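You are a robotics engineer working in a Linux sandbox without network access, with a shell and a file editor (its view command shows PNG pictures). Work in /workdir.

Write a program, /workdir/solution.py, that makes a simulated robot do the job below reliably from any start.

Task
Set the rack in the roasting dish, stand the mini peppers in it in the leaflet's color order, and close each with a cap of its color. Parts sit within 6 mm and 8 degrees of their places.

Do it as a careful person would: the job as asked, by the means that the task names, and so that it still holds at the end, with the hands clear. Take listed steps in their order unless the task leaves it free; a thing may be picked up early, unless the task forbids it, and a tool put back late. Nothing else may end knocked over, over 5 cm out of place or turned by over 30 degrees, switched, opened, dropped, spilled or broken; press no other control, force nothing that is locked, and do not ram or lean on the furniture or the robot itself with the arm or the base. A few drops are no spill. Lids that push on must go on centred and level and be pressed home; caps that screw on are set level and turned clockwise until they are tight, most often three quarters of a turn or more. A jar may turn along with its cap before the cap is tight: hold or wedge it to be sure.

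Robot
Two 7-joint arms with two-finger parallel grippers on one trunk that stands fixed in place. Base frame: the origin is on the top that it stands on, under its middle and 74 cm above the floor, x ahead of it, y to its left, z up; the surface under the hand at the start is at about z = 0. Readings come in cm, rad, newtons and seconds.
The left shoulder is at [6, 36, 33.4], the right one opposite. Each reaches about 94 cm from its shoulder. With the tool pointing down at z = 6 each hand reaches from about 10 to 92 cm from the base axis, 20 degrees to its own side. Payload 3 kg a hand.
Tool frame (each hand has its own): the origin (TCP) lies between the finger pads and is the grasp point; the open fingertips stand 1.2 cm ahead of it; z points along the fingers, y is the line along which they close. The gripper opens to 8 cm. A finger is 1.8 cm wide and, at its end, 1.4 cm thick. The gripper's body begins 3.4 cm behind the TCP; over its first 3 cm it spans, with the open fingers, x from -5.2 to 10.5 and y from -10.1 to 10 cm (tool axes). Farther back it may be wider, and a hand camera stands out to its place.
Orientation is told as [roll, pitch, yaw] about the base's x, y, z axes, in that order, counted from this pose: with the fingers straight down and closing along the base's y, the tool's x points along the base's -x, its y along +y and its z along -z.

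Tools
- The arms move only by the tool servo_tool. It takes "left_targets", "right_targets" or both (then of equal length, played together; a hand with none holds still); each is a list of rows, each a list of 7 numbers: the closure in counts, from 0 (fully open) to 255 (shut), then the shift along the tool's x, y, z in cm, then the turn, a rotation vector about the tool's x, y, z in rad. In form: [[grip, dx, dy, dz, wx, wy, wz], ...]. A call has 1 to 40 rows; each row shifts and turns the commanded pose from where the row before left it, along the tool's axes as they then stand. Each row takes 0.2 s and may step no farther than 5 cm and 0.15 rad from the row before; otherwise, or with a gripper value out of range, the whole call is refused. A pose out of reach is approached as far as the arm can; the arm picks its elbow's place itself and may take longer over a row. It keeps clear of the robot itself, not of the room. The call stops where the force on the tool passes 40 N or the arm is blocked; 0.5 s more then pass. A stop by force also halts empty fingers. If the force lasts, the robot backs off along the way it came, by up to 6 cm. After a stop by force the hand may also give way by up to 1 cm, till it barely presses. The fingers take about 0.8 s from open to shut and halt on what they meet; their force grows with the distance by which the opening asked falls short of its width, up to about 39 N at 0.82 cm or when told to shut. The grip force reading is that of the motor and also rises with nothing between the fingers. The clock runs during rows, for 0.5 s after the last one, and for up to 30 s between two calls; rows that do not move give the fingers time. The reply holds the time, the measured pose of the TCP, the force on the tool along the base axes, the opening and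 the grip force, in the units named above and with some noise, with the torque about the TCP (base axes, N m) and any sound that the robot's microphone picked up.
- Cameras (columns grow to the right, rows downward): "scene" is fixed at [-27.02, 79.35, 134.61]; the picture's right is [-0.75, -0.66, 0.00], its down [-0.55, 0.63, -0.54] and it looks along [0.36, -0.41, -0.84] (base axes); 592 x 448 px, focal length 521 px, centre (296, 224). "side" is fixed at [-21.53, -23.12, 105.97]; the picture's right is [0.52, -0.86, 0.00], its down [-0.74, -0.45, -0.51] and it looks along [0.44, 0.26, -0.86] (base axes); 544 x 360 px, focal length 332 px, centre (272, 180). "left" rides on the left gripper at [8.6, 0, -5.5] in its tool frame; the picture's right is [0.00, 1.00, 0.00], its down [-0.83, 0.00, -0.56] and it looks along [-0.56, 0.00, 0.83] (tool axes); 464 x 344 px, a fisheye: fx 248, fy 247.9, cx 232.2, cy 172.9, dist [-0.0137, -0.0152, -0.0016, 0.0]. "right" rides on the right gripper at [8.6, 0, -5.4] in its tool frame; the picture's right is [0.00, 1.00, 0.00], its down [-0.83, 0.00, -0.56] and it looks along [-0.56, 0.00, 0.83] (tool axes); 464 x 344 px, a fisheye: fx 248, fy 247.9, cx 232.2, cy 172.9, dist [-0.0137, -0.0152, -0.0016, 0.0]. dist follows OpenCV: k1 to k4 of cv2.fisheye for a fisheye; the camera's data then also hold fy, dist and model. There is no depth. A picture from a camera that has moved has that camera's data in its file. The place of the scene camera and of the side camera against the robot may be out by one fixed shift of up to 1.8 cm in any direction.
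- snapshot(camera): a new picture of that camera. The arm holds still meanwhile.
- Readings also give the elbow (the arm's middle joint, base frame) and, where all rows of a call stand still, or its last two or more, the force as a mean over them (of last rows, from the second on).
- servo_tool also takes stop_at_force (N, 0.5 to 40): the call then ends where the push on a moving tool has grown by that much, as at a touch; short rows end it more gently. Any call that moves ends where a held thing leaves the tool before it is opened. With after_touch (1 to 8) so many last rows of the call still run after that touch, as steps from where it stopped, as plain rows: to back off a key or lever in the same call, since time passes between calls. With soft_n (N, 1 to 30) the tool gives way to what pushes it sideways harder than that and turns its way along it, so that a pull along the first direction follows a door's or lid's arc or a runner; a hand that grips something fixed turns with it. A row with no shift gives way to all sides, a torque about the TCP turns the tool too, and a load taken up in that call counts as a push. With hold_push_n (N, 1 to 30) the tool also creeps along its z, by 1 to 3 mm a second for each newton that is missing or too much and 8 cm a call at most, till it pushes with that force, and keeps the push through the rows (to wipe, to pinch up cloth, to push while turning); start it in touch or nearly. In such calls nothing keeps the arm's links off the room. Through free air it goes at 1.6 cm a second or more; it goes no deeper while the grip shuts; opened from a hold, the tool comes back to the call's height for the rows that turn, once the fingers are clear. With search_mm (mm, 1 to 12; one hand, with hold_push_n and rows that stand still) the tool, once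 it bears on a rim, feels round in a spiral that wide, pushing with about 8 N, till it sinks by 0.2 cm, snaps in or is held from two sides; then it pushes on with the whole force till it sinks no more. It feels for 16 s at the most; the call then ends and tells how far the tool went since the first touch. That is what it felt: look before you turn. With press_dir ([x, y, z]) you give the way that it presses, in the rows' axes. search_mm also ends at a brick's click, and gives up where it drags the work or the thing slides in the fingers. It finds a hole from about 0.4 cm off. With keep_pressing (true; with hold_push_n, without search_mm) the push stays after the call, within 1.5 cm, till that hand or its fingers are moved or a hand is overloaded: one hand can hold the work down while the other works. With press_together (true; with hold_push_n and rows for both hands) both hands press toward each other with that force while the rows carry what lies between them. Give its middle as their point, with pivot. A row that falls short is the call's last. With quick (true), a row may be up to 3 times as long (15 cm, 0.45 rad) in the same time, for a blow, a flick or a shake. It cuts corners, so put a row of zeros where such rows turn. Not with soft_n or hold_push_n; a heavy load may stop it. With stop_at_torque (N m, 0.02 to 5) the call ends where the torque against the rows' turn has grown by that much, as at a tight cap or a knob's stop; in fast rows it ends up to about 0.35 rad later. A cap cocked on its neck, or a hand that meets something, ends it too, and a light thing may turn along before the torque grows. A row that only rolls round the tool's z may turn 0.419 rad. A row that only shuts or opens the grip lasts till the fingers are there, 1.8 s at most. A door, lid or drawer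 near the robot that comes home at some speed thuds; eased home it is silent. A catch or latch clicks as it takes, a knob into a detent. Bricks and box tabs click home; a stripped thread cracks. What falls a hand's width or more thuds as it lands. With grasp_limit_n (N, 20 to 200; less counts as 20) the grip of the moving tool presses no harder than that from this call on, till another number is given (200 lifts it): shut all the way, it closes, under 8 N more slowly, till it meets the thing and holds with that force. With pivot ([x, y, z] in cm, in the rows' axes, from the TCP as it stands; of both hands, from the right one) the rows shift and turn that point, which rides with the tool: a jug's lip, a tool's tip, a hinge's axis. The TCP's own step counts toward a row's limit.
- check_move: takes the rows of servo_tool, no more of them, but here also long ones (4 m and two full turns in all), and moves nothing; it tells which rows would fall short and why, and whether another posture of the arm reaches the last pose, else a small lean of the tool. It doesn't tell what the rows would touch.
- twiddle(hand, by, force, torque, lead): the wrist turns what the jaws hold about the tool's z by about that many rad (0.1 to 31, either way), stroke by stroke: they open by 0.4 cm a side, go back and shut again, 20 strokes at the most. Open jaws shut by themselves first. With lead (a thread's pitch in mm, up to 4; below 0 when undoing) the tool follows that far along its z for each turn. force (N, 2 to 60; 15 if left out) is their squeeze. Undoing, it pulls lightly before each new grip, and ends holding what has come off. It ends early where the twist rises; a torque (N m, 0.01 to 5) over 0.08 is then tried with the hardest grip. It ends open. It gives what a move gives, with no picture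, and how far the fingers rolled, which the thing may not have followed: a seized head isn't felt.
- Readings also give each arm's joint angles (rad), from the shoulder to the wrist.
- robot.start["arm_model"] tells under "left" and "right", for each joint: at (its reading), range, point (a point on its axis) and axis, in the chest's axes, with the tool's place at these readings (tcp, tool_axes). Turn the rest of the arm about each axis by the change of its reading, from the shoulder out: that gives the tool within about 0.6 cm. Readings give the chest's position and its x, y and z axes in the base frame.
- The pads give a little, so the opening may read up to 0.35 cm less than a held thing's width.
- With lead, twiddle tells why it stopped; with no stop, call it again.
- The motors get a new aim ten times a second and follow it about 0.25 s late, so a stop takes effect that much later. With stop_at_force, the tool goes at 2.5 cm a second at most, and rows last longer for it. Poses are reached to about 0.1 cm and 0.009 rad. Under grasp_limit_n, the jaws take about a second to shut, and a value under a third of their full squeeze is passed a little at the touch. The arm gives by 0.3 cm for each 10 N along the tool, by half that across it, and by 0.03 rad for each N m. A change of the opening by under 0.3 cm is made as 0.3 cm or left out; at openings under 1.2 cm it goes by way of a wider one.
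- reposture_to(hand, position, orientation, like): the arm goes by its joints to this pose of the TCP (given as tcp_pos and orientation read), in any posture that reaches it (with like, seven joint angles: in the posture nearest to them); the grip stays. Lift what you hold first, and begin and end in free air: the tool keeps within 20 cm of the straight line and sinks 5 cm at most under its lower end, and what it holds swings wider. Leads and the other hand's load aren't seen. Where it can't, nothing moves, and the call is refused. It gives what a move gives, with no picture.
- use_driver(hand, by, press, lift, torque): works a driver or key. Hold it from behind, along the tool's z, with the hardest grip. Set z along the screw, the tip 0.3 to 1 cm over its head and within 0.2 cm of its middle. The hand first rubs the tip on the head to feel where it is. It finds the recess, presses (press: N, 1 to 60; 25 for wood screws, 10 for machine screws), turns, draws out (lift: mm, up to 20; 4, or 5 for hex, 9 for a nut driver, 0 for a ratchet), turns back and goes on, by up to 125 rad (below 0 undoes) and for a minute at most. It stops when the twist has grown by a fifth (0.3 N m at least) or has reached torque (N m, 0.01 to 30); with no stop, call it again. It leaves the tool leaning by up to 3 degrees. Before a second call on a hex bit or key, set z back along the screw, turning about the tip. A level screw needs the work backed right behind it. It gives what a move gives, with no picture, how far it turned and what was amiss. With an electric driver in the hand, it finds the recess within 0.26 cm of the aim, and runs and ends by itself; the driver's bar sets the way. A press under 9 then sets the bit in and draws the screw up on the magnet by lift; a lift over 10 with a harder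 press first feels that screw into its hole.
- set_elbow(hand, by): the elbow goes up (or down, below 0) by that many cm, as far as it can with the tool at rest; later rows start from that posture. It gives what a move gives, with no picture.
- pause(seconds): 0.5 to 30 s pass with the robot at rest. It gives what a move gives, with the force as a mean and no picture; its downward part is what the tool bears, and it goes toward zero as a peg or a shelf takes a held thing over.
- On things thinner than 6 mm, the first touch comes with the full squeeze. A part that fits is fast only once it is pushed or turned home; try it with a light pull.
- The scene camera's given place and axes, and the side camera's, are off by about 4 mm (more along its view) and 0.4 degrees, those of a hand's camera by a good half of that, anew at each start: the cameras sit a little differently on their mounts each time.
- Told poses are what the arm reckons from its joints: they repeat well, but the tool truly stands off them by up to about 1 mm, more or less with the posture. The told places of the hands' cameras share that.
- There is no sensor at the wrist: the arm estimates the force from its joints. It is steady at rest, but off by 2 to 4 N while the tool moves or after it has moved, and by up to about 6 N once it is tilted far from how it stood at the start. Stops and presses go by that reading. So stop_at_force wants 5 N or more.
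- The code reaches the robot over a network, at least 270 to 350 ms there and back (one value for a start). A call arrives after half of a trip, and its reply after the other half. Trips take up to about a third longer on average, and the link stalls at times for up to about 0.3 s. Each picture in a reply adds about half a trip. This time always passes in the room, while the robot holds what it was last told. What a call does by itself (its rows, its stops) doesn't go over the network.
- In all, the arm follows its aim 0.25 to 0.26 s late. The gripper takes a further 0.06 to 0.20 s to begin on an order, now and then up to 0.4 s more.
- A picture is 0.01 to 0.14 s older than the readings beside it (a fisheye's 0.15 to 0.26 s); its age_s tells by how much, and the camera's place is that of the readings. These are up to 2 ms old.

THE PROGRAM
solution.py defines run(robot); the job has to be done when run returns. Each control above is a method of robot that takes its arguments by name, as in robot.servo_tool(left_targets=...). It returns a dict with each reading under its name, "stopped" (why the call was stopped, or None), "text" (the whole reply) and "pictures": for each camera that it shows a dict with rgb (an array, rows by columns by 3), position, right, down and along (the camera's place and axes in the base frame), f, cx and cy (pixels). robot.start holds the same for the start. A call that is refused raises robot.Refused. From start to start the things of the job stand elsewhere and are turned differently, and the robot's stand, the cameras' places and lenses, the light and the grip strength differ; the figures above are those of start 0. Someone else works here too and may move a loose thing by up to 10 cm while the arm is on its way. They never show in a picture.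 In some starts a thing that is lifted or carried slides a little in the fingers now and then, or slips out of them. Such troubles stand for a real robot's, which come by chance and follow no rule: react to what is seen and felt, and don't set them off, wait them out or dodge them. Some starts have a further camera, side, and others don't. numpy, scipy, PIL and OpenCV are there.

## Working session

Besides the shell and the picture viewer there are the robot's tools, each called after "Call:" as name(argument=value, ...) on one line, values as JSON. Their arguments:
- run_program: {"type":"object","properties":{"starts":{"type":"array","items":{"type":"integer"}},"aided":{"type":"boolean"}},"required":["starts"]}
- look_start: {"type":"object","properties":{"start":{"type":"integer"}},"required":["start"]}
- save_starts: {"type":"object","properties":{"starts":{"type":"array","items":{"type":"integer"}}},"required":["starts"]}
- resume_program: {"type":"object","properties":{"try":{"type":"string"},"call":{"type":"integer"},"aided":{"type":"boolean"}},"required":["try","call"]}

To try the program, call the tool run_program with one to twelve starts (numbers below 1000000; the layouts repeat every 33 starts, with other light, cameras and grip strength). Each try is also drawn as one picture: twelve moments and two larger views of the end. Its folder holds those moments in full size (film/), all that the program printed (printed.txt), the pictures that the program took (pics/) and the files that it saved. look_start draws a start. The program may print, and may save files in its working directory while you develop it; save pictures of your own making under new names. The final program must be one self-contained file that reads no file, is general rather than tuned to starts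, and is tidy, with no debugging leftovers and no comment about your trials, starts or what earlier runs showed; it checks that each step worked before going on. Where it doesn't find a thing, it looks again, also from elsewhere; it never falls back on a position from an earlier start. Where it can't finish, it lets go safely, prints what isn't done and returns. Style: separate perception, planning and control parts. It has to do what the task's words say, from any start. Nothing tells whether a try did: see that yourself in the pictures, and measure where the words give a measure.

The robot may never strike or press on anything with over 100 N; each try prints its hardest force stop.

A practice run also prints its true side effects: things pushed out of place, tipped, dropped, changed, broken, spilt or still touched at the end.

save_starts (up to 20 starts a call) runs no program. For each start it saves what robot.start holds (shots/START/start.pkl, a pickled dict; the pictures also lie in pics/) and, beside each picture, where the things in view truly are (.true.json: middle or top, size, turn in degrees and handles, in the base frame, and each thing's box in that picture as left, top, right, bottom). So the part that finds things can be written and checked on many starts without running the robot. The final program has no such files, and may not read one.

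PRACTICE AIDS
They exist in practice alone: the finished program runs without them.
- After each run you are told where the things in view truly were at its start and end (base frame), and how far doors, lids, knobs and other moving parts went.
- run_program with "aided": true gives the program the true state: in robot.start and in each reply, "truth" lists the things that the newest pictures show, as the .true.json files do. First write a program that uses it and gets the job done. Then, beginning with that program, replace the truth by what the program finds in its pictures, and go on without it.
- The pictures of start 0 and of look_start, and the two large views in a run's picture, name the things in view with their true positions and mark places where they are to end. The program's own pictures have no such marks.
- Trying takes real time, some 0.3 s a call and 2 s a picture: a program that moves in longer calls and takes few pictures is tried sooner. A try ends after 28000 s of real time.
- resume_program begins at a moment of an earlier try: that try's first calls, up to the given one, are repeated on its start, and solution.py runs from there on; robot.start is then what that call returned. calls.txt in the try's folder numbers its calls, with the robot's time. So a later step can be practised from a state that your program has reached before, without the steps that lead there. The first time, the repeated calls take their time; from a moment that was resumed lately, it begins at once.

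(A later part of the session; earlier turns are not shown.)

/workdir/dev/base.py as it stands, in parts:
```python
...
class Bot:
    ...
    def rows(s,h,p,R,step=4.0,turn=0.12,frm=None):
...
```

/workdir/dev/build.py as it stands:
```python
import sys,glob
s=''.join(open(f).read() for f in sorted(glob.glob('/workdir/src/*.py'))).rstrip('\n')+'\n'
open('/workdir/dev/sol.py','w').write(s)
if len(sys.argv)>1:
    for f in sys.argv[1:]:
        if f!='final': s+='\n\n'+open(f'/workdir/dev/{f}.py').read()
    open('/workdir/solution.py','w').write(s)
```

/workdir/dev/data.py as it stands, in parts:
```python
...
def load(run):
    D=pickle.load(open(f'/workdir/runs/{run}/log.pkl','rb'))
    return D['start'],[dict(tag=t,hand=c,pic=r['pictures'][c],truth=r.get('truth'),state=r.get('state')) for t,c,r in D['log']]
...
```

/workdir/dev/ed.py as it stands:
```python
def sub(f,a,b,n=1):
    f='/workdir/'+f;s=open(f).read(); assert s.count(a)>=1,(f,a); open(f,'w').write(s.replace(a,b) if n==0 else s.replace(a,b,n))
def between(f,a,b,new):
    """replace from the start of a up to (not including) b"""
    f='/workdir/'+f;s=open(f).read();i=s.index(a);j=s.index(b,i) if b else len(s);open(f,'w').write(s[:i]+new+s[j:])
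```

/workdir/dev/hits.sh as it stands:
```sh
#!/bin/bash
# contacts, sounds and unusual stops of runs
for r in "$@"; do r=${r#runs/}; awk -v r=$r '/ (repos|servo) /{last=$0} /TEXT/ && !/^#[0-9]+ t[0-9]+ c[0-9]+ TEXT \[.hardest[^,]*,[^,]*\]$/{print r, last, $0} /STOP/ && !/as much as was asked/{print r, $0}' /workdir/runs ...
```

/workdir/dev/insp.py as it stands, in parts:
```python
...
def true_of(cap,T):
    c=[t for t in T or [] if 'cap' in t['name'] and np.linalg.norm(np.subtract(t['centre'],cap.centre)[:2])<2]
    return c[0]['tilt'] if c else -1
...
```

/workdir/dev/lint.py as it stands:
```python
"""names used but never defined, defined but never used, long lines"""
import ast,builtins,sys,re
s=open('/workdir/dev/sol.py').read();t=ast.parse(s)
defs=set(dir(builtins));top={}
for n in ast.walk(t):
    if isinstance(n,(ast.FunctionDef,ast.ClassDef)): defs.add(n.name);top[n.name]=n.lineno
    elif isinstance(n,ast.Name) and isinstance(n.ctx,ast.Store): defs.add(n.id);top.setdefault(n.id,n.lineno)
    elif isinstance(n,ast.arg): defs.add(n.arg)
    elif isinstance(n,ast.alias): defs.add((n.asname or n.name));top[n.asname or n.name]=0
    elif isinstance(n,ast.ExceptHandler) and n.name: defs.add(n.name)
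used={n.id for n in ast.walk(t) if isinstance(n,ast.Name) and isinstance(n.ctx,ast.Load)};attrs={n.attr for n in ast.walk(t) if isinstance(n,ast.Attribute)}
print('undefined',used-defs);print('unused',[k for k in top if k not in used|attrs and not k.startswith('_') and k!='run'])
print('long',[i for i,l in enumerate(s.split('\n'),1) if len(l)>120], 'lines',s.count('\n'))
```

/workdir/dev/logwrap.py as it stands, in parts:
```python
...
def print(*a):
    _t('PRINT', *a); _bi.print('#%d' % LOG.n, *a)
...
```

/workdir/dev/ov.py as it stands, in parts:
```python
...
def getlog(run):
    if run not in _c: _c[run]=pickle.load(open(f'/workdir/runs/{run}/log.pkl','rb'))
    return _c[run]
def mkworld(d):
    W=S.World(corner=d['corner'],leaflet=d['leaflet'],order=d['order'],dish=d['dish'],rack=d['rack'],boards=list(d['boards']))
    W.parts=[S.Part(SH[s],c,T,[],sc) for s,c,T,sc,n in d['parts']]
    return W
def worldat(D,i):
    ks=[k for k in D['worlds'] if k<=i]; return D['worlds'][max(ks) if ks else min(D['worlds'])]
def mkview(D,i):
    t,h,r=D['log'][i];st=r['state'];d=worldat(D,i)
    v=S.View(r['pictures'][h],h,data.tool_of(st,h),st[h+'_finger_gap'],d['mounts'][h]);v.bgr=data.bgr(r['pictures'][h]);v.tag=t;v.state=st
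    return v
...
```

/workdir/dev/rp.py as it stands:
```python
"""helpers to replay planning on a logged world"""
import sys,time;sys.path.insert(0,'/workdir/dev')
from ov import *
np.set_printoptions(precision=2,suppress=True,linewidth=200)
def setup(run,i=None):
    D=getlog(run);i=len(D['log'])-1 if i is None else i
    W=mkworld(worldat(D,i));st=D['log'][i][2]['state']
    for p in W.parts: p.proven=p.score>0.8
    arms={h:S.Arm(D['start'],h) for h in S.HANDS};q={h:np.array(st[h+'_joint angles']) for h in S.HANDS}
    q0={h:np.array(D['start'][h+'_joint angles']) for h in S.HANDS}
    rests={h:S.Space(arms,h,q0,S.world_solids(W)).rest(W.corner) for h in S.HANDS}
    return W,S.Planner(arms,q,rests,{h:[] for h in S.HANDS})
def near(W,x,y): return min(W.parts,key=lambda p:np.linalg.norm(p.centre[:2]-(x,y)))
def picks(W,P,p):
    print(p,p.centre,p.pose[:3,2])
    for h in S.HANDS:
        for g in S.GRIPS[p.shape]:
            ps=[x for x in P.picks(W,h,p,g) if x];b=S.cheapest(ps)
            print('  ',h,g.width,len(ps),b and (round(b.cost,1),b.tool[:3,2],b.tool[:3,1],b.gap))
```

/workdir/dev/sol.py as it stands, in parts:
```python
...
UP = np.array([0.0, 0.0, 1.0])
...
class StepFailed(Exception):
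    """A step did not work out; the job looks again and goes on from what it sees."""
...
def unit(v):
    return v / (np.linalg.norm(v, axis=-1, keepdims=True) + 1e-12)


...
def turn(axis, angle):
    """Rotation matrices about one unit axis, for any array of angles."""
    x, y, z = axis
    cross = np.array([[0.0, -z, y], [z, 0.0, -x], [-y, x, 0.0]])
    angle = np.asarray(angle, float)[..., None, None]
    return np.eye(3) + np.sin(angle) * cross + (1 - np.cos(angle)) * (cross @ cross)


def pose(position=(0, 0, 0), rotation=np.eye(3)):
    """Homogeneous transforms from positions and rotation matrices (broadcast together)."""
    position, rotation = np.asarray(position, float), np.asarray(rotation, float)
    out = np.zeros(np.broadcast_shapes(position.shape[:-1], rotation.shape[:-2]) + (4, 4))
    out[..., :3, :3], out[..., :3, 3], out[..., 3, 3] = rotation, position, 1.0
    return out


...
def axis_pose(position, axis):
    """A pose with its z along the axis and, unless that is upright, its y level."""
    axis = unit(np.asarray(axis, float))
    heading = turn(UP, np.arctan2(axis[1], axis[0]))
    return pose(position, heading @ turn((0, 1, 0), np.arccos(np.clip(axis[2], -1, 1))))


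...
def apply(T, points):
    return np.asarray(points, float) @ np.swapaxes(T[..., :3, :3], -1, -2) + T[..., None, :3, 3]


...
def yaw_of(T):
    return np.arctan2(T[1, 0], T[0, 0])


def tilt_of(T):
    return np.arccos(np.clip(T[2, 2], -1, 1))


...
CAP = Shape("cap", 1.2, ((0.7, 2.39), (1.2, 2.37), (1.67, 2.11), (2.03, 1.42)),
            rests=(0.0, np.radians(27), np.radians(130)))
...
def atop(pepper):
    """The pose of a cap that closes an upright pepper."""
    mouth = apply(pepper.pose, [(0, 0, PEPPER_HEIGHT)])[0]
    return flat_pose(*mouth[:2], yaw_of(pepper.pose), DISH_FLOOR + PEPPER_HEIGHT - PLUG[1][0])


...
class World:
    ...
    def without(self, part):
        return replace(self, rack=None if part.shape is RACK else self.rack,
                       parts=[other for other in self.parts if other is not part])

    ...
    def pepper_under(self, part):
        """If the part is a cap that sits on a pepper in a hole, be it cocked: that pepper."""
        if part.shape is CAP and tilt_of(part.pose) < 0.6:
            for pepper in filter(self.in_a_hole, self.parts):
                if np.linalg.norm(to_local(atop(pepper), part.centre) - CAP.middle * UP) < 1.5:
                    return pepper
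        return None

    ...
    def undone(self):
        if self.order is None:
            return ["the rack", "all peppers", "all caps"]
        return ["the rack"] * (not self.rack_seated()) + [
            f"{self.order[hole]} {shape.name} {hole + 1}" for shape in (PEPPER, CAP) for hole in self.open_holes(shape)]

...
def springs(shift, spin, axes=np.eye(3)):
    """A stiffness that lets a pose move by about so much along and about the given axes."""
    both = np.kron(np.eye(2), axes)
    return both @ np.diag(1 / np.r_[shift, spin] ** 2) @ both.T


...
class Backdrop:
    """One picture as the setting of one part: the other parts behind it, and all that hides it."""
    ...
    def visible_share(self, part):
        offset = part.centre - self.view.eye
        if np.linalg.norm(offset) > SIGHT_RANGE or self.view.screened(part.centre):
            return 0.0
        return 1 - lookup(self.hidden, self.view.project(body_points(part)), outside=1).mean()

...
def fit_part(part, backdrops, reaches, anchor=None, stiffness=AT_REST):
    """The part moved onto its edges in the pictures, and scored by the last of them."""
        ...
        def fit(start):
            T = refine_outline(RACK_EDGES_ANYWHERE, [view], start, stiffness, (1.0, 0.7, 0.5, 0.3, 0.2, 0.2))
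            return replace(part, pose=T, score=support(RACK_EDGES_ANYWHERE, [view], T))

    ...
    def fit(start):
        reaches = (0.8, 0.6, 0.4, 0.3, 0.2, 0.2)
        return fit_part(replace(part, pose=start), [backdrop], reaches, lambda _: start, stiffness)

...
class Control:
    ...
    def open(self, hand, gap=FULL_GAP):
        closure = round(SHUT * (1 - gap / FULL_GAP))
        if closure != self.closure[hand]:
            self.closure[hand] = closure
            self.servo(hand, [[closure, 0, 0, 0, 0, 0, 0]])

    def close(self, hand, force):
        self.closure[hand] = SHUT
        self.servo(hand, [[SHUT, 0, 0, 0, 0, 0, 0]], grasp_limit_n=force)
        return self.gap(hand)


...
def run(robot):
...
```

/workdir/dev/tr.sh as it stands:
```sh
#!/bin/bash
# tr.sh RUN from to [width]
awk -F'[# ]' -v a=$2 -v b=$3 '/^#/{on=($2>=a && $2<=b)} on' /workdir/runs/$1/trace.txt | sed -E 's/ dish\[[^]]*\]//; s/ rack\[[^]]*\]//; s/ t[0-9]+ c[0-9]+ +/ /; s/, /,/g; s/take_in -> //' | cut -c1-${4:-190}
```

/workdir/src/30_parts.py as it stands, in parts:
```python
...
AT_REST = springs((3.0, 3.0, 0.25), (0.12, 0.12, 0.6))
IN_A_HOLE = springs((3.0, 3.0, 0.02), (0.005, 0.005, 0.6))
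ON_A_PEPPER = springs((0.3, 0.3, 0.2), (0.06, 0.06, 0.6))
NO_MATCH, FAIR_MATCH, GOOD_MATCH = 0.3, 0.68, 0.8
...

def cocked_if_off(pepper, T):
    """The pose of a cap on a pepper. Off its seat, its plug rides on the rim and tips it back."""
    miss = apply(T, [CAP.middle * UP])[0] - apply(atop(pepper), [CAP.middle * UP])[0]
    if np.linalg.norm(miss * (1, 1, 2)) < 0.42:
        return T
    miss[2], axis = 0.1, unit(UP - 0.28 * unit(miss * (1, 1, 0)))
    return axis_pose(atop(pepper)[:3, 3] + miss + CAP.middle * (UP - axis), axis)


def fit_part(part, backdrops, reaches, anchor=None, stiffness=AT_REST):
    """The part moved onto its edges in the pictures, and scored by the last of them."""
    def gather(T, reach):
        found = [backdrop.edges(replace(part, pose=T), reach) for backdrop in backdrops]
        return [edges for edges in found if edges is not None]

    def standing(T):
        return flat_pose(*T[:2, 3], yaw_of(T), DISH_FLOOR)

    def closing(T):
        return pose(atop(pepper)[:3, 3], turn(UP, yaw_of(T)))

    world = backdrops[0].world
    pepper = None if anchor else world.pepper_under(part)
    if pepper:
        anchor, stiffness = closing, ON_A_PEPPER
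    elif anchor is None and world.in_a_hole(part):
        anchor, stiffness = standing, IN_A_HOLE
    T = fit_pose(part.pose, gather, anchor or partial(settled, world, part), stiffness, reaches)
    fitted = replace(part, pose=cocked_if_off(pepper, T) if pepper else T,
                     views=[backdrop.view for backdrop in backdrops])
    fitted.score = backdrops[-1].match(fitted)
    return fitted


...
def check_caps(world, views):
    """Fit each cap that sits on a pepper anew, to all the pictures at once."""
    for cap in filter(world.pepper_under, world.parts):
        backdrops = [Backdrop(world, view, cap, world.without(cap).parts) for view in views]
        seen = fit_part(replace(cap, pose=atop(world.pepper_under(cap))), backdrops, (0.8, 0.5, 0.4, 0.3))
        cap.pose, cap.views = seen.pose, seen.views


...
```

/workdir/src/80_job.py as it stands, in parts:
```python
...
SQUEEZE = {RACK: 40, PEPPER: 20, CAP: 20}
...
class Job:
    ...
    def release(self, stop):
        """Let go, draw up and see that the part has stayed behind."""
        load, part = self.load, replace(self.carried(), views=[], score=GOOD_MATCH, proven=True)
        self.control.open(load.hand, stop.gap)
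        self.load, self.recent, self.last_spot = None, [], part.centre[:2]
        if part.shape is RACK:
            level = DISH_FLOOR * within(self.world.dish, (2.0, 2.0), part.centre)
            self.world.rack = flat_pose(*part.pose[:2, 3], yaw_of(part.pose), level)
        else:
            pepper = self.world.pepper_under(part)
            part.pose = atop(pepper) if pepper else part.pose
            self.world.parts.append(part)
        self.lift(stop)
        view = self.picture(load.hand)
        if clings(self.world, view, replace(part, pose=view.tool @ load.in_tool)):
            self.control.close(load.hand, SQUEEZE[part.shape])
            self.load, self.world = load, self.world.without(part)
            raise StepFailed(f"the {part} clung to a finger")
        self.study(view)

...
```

```bash
cd /workdir/dev; cat > q.py <<'EOF'
from insp import *
from multiprocessing import Pool
S.cocked_if_off=lambda p,T:T
KS={'now':S.ON_A_PEPPER,'loose':S.springs((0.5,0.5,0.5),(0.2,0.2,0.6)),'mid':S.springs((0.5,0.5,0.3),(0.15,0.15,0.6))}
def one(run):
    D=pickle.load(open(f'/workdir/runs/{run}/log.pkl','rb'));L=D['log'];rows=[]
    for i in range(35,len(L)):
        if i not in D['worlds'] and not run.startswith('023'): continue
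        W=mkworld(worldat(D,i));T=L[i][2].get('truth');v=mkview(D,i)
        if worldat(D,i)['load']: continue
        for cap in filter(W.pepper_under,W.parts):
            b=S.Backdrop(W,v,cap,W.without(cap).parts);dist=np.linalg.norm(v.eye-cap.centre)
            if dist>S.CLOSE_RANGE or b.visible_share(cap)<0.7: continue
            pep=W.pepper_under(cap);f=[]
            for k in KS.values():
                S.ON_A_PEPPER=k
                seen=S.fit_part(replace(cap,pose=S.atop(pep)),[b],(0.8,0.5,0.4,0.3))
                f.append(np.r_[seen.centre-S.apply(S.atop(pep),[S.CAP.middle*S.UP])[0],seen.pose[:2,2],dist,S.unit(v.eye-cap.centre)[2]])
            rows.append((true_of(cap,T),f))
    return run,0,np.array([r[0] for r in rows]),np.array([r[1] for r in rows])
runs=[r.split('/')[-1] for p in ('023','024','028','026') for r in sorted(glob.glob(f'/workdir/runs/{p}*'))]
with Pool(2) as p: R=p.map(one,runs)
pickle.dump(R,open('/tmp/feat1.pkl','wb'))
EOF
time OMP_NUM_THREADS=1 python3 q.py; cat > q2.py <<'EOF'
import pickle,numpy as np
np.set_printoptions(precision=2,suppress=True,linewidth=200)
R=pickle.load(open('/tmp/feat1.pkl','rb'))
t=np.concatenate([r[2] for r in R])
for k in range(3):
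  F=np.concatenate([r[3][:,k] for r in R])
  for name,sel in (('near',F[:,5]<24),('far',F[:,5]>=24)):
    fs={'norm':np.linalg.norm(F[:,:3]*(1,1,2),axis=1),'new':np.linalg.norm(F[:,:2]-2*F[:,3:5],axis=1)+0.6*F[:,2]}
    for n,f in fs.items():
        o,c=f[(t==0)&sel],f[(t>5)&sel]
        print(k,name,n,len(o),len(c),'ok 50/95/99/max',np.percentile(o,(50,95,99,100)),'cocked min/5/25/50',np.percentile(c,(0,5,25,50)))
EOF
python3 q2.py
```

```text
0 near norm 659 242 ok 50/95/99/max [0.16 0.31 0.43 0.65] cocked min/5/25/50 [0.09 0.17 0.4  0.53]
0 near new 659 242 ok 50/95/99/max [0.14 0.3  0.42 0.58] cocked min/5/25/50 [0.05 0.14 0.39 0.51]
0 far norm 414 145 ok 50/95/99/max [0.16 0.3  0.37 0.39] cocked min/5/25/50 [0.03 0.13 0.33 0.47]
0 far new 414 145 ok 50/95/99/max [0.14 0.28 0.35 0.39] cocked min/5/25/50 [0.02 0.09 0.3  0.41]
1 near norm 659 242 ok 50/95/99/max [0.26 0.77 1.08 1.66] cocked min/5/25/50 [0.14 0.35 0.62 0.82]
1 near new 659 242 ok 50/95/99/max [0.19 0.47 0.61 0.79] cocked min/5/25/50 [0.16 0.28 0.6  0.76]
1 far norm 414 145 ok 50/95/99/max [0.23 0.45 0.53 0.71] cocked min/5/25/50 [0.05 0.19 0.5  0.92]
1 far new 414 145 ok 50/95/99/max [0.15 0.32 0.45 0.5 ] cocked min/5/25/50 [0.08 0.15 0.44 0.77]
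2 near norm 659 242 ok 50/95/99/max [0.2  0.4  0.58 0.74] cocked min/5/25/50 [0.14 0.22 0.48 0.62]
2 near new 659 242 ok 50/95/99/max [0.17 0.36 0.47 0.65] cocked min/5/25/50 [0.13 0.24 0.53 0.7 ]
2 far norm 414 145 ok 50/95/99/max [0.19 0.35 0.42 0.44] cocked min/5/25/50 [0.06 0.18 0.43 0.66]
2 far new 414 145 ok 50/95/99/max [0.16 0.33 0.43 0.48] cocked min/5/25/50 [0.04 0.16 0.4  0.75]
real	0m27.042s
user	0m50.134s
sys	0m0.836s
```

```bash
cd /workdir/dev; cat > q.py <<'EOF'
from insp import *
from multiprocessing import Pool
A=pickle.load(open('/tmp/insp2.pkl','rb'))
S.cocked_if_off=lambda p,T:T
for a in A:
    for p in a[2].parts: p.shape=SH[p.shape.name]
KS={'mid':S.springs((0.5,0.5,0.3),(0.15,0.15,0.6)),'m2':S.springs((0.5,0.5,0.4),(0.15,0.15,0.6)),'m3':S.springs((0.5,0.5,0.3),(0.2,0.2,0.6)),'m4':S.springs((0.7,0.7,0.4),(0.2,0.2,0.6))}
def one(a):
    run,i,W,vs,T=A[a];rows=[]
    for cap in filter(W.pepper_under,W.parts):
        pep=W.pepper_under(cap);b=[S.Backdrop(W,v,cap,W.without(cap).parts) for v in vs];f=[]
        for k in KS.values():
            S.ON_A_PEPPER=k
            seen=S.fit_part(replace(cap,pose=S.atop(pep)),b,(0.8,0.5,0.4,0.3))
            f.append(np.r_[seen.centre-S.apply(S.atop(pep),[S.CAP.middle*S.UP])[0],seen.pose[:2,2]])
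        rows.append((true_of(cap,T),f))
    return run,i,np.array([r[0] for r in rows]),np.array([r[1] for r in rows])
with Pool(2) as p: R=p.map(one,range(len(A)))
t=np.concatenate([r[2] for r in R])
for k,n in enumerate(KS):
  F=np.concatenate([r[3][:,k] for r in R])
  for a,b in ((2,0.6),(2,1.0),(2.5,0.6)):
    f=np.linalg.norm(F[:,:2]-a*F[:,3:],axis=1)+b*F[:,2];o,c=f[t==0],f[t>5]
    print(n,a,b,np.percentile(o,(50,95,99,100)),np.sort(c)[:8],np.median(c).round(2))
EOF
OMP_NUM_THREADS=1 python3 q.py
```

```text
mid 2 0.6 [0.2  0.36 0.48 0.51] [0.38 0.55 0.58 0.58 0.61 0.63 0.63 0.67] 0.9
mid 2 1.0 [0.22 0.44 0.57 0.58] [0.41 0.63 0.68 0.69 0.75 0.76 0.78 0.8 ] 1.05
mid 2.5 0.6 [0.22 0.37 0.5  0.55] [0.36 0.55 0.56 0.64 0.64 0.66 0.67 0.68] 0.94
m2 2 0.6 [0.21 0.37 0.49 0.51] [0.53 0.59 0.63 0.63 0.63 0.65 0.65 0.69] 0.92
m2 2 1.0 [0.22 0.48 0.57 0.61] [0.61 0.7  0.73 0.77 0.77 0.78 0.79 0.83] 1.07
m2 2.5 0.6 [0.22 0.39 0.51 0.55] [0.52 0.63 0.63 0.65 0.68 0.68 0.69 0.75] 0.97
m3 2 0.6 [0.21 0.36 0.48 0.52] [0.39 0.54 0.56 0.59 0.63 0.65 0.65 0.66] 0.93
m3 2 1.0 [0.22 0.43 0.54 0.59] [0.42 0.62 0.65 0.7  0.75 0.78 0.8  0.8 ] 1.08
m3 2.5 0.6 [0.22 0.38 0.52 0.56] [0.35 0.5  0.56 0.58 0.65 0.67 0.7  0.71] 0.98
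m4 2 0.6 [0.22 0.4  0.5  0.53] [0.62 0.65 0.66 0.67 0.68 0.69 0.69 0.76] 0.97
m4 2 1.0 [0.24 0.48 0.6  0.62] [0.73 0.77 0.79 0.79 0.81 0.82 0.83 0.91] 1.12
m4 2.5 0.6 [0.23 0.41 0.53 0.58] [0.67 0.68 0.68 0.68 0.7  0.72 0.74 0.74] 1.04
```

```bash
cd /workdir; cat > dev/x.py <<'EOF'
from ed import *
f='src/30_parts.py'
sub(f,"ON_A_PEPPER = springs((0.3, 0.3, 0.2), (0.06, 0.06, 0.6))","ON_A_PEPPER = springs((0.5, 0.5, 0.3), (0.15, 0.15, 0.6))")
between(f,'def cocked_if_off','def fit_part','''def level_or_cocked(pepper, T, was_cocked):
    """The pose of a cap on a pepper, from a fit. Off its seat, its plug rides on the rim and tips it back."""
    seat = apply(atop(pepper), [CAP.middle * UP])[0]
    miss = apply(T, [CAP.middle * UP])[0] - seat
    astray = (miss - 2.0 * T[:3, 2]) * (1, 1, 0)
    middle = seat + miss * (1, 1, 0)
    if np.linalg.norm(astray) + 0.6 * miss[2] < (0.3 if was_cocked else 0.57):
        return pose(middle - CAP.middle * UP, turn(UP, yaw_of(T)))
    axis = unit(UP - 0.25 * unit(astray))
    return axis_pose(middle + 0.1 * UP - CAP.middle * axis, axis)


''')
sub(f,'''def fit_part(part, backdrops, reaches, anchor=None, stiffness=AT_REST):''','''def fit_part(part, backdrops, reaches, anchor=None, stiffness=AT_REST, slack=1.0):''')
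sub(f,'''partial(settled, world, part), stiffness, reaches)
    fitted = replace(part, pose=cocked_if_off(pepper, T) if pepper else T,
''','''partial(settled, world, part), stiffness / slack, reaches)
    fitted = replace(part, pose=level_or_cocked(pepper, T, tilt_of(part.pose) > 0.2) if pepper else T,
''')
sub(f,'''backdrops, (0.8, 0.5, 0.4, 0.3))
        cap.pose''','''backdrops, (0.8, 0.5, 0.4, 0.3), slack=2.0)
        cap.pose''')
EOF
cd dev; python3 x.py; cd ..; python3 dev/build.py logwrap; python3 dev/lint.py; cd dev; cat > q.py <<'EOF'
from insp import *
A=pickle.load(open('/tmp/insp2.pkl','rb'))
fp=fn=n=0
for run,i,W,vs,T in A:
    for p in W.parts: p.shape=SH[p.shape.name]
    S.check_caps(W,vs)
    for c in filter(W.pepper_under,W.parts):
        t=true_of(c,T);b=S.tilt_of(c.pose)>0.2
        fp+=(t<5 and b);fn+=(t>5 and not b);n+=1
    if run[:3]!='023' and W.undone(): print(run,W.undone())
print(n,fp,fn)
EOF
OMP_NUM_THREADS=1 python3 q.py
```

```text
undefined set()
unused []
long [] lines 2513
384 8 0
```

```bash
cd /workdir; bash dev/hits.sh runs/028*; bash dev/tr.sh 028_start200 176 196 170; bash dev/tr.sh 028_start207 182 196 170
```

```text
028_start202 #79 repos left [19.33,-13.02,13.31] dq[0.4,0.4,0.2,-0.2,0.2,-0.3,0.9] STOP stopped (left hand): the held thing left the tool
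028_start202 #130 servo right [33.16,-21.39,14.34] STOP stopped in row 6 (right hand): the held thing left the tool
028_start202 #226 servo right [29.18,-10.37,8.93] STOP stopped in row 4 (right hand): the held thing left the tool
028_start202 #338 servo left [43.89,59.61,8.96] STOP stopped in row 5 (left hand): the held thing left the tool
028_start207 #109 servo left [36.04,-6.99,14.31] STOP stopped in row 6 (left hand): the held thing left the tool
028_start207 #203 servo right [42.18,-15.25,11.88] STOP stopped in row 6 (right hand): the held thing left the tool
028_start208 #143 servo left [22.87,-36.17,14.29] STOP stopped in row 6 (left hand): the held thing left the tool
#176 repos left [29.86,-10.24,12.85] gap 6.0 F [-1.1,1.7,-0.2]   
#177 servo left [29.82,-10.23,12.88] gap 7.3 F [-0.8,1.0,-0.4]   
#178 pic43 8P 8C
#178 take yellow pepper c[28.01,-10.15,3.66] tilt92 s0.97 v2 | left tcp[29.9,-10.3,3.9] z[-0.78,0.2,-0.6] cost3.0 | left tcp[35.6,29.2,5.2] z[-0.45,-0.46,-0.77] cost3.0
#179 servo left [29.97,-10.37,9.86] gap 7.3 F [-1.5,2.2,0.0]   
#180 servo left [29.89,-10.26,3.9] gap 7.3 F [-1.3,2.1,-0.2] {'stop_at_force': 8.0}  
#181 servo left [29.91,-10.24,3.82] gap 4.76 F [-1.4,1.3,-1.4] {'grasp_limit_n': 20}  
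#182 servo left [29.87,-10.22,12.86] gap 4.72 F [-1.9,2.2,-3.1]   
#182 plan_place -> left tcp[35.6,29.2,5.2] z[-0.45,-0.47,-0.76] cost3.0
#183 repos left [18.69,-6.73,20.31] gap 4.72 F [-1.2,0.0,-1.9]   
#184 repos left [34.13,10.71,16.83] gap 4.72 F [-0.6,0.8,-2.5]   
#185 repos left [35.54,29.22,14.25] gap 4.72 F [1.2,1.3,-1.7]  dq[-0.2,0.0,0.2,0.0,0.0,0.0,-0.0] 
#186 pic44 7P 8C LOAD yellow pepper c[34.75,28.32,12.37] tilt14 s0.97 v1 intool[2.64,0.02,3.92]
#186 plan_place -> None
#186 PRINT Trying again: the yellow pepper could not be set down there.
#186 plan_place -> left tcp[30.7,61.2,4.6] z[-0.36,-0.63,-0.68] cost2.7
#186 plan_place -> left tcp[30.7,61.2,4.6] z[-0.36,-0.63,-0.68] cost2.7
#187 repos left [30.66,61.29,13.65] gap 4.72 F [1.6,2.1,-1.8]   
#188 pic45 7P 8C LOAD yellow pepper c[29.81,59.72,11.82] tilt14 s0.97 v1 intool[2.66,0.0,3.97]
#188 plan_place -> None
#188 plan_place -> None
#188 plan_place -> None
#188 plan_place -> None
#188 plan_place -> None
#188 plan_place -> None
#188 plan_place -> left tcp[30.4,61.7,5.0] z[-0.18,-0.7,-0.69] cost1.2
#188 plan_place -> left tcp[30.4,61.7,5.0] z[-0.18,-0.7,-0.69] cost1.2
#189 repos left [30.39,61.68,13.96] gap 4.72 F [1.7,1.0,-3.4]   
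#190 pic46 7P 8C LOAD yellow pepper c[29.96,60.17,12.2] tilt11 s0.99 v1 intool[2.64,-0.01,3.92]
#190 plan_place -> left tcp[30.8,61.2,5.0] z[-0.35,-0.59,-0.73] cost1.1
#191 servo left [30.75,61.27,11.97] gap 4.72 F [1.5,2.7,-1.6]   
#192 servo left [30.89,61.22,4.79] gap 4.72 F [1.5,2.0,-2.0] {'stop_at_force': 8.0}  
#192 release yellow pepper c[30.11,60.0,2.92] tilt15 s0.99 v1
#193 servo left [30.88,61.23,4.81] gap 5.92 F [1.5,2.1,-1.2]   
#194 servo left [30.82,61.27,13.73] gap 5.92 F [1.7,0.7,-3.5]   
#195 pic47 8P 8C
#195 next_move -> yellow pepper hole 2 cost 3.3
#196 repos left [30.48,60.48,13.68] gap 5.92 F [-0.2,0.7,-0.9]   
#182 repos right [33.48,-16.07,12.64] gap 4.61 F [-0.6,-0.2,-0.5]   
#183 pic44 8P 8C LOAD yellow pepper c[33.93,-15.73,11.72] tilt85 s0.98 v1 intool[-0.13,2.53,0.95]
#183 plan_place -> right tcp[33.5,-16.1,4.5] z[0.09,-0.18,-0.98] cost0.9
#184 servo right [33.58,-16.11,11.44] gap 4.61 F [-1.0,0.9,-0.8]   
#185 servo right [33.56,-16.01,4.51] gap 4.61 F [-1.2,1.4,-0.3] {'stop_at_force': 8.0}  
#185 release yellow pepper c[34.04,-15.91,3.55] tilt85 s0.98 v1
#186 servo right [33.58,-16.03,4.46] gap 7.8 F [-1.1,1.6,-1.0]   
#187 servo right [33.48,-16.03,13.43] gap 7.8 F [0.2,0.2,-1.1]   
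#189 servo right [33.51,-16.01,13.44] gap 0.0 F [0.2,0.2,0.0] {'grasp_limit_n': 20}  
#189 PRINT Trying again: the yellow pepper clung to a finger.
#189 plan_place -> None
#189 plan_place -> None
#189 plan_place -> None
#189 plan_place -> None
#189 plan_place -> None
#189 plan_place -> None
#189 plan_place -> None
#189 plan_place -> None
#189 plan_place -> None
#189 plan_place -> None
#189 plan_place -> right tcp[33.5,-16.1,4.5] z[0.09,-0.18,-0.98] cost0.9
#189 plan_place -> right tcp[33.5,-16.1,4.5] z[0.09,-0.18,-0.98] cost0.9
#190 repos right [33.57,-16.12,13.47] gap 0.0 F [-1.1,-0.8,0.0]   
#191 servo right [33.57,-16.12,13.47] gap 8.01 F [-1.2,-0.7,0.0]   
#191 PRINT Trying again: the yellow pepper slipped out of the fingers.
#191 search 
#192 repos right [35.4,-15.44,25.83] gap 8.01 F [2.0,0.8,0.3]   
#193 pic46 9P 8C
#194 repos right [38.99,-15.43,21.14] gap 8.01 F [-0.5,0.7,-0.3]   
#195 repos right [41.56,-16.17,16.73] gap 8.01 F [0.2,-0.4,1.2]   
#196 pic47 9P 8C
#196 next_move -> yellow pepper hole None cost 4.9
```

```bash
cd /workdir; cat > dev/x.py <<'EOF'
from ed import *
sub('src/80_job.py','''            self.control.close(load.hand, SQUEEZE[part.shape])
            self.load, self.world = load, self.world.without(part)
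            raise StepFailed(f"the {part} clung to a finger")
''','''            if self.control.close(load.hand, SQUEEZE[part.shape]) > 0.5 * load.width:
                self.load, self.world = load, self.world.without(part)
                raise StepFailed(f"the {part} clung to a finger")
            self.control.open(load.hand, stop.gap)
''')
EOF
cd dev; python3 x.py; cd ..; python3 dev/build.py logwrap; python3 dev/lint.py
```

```text
undefined set()
unused []
long [] lines 2514
```

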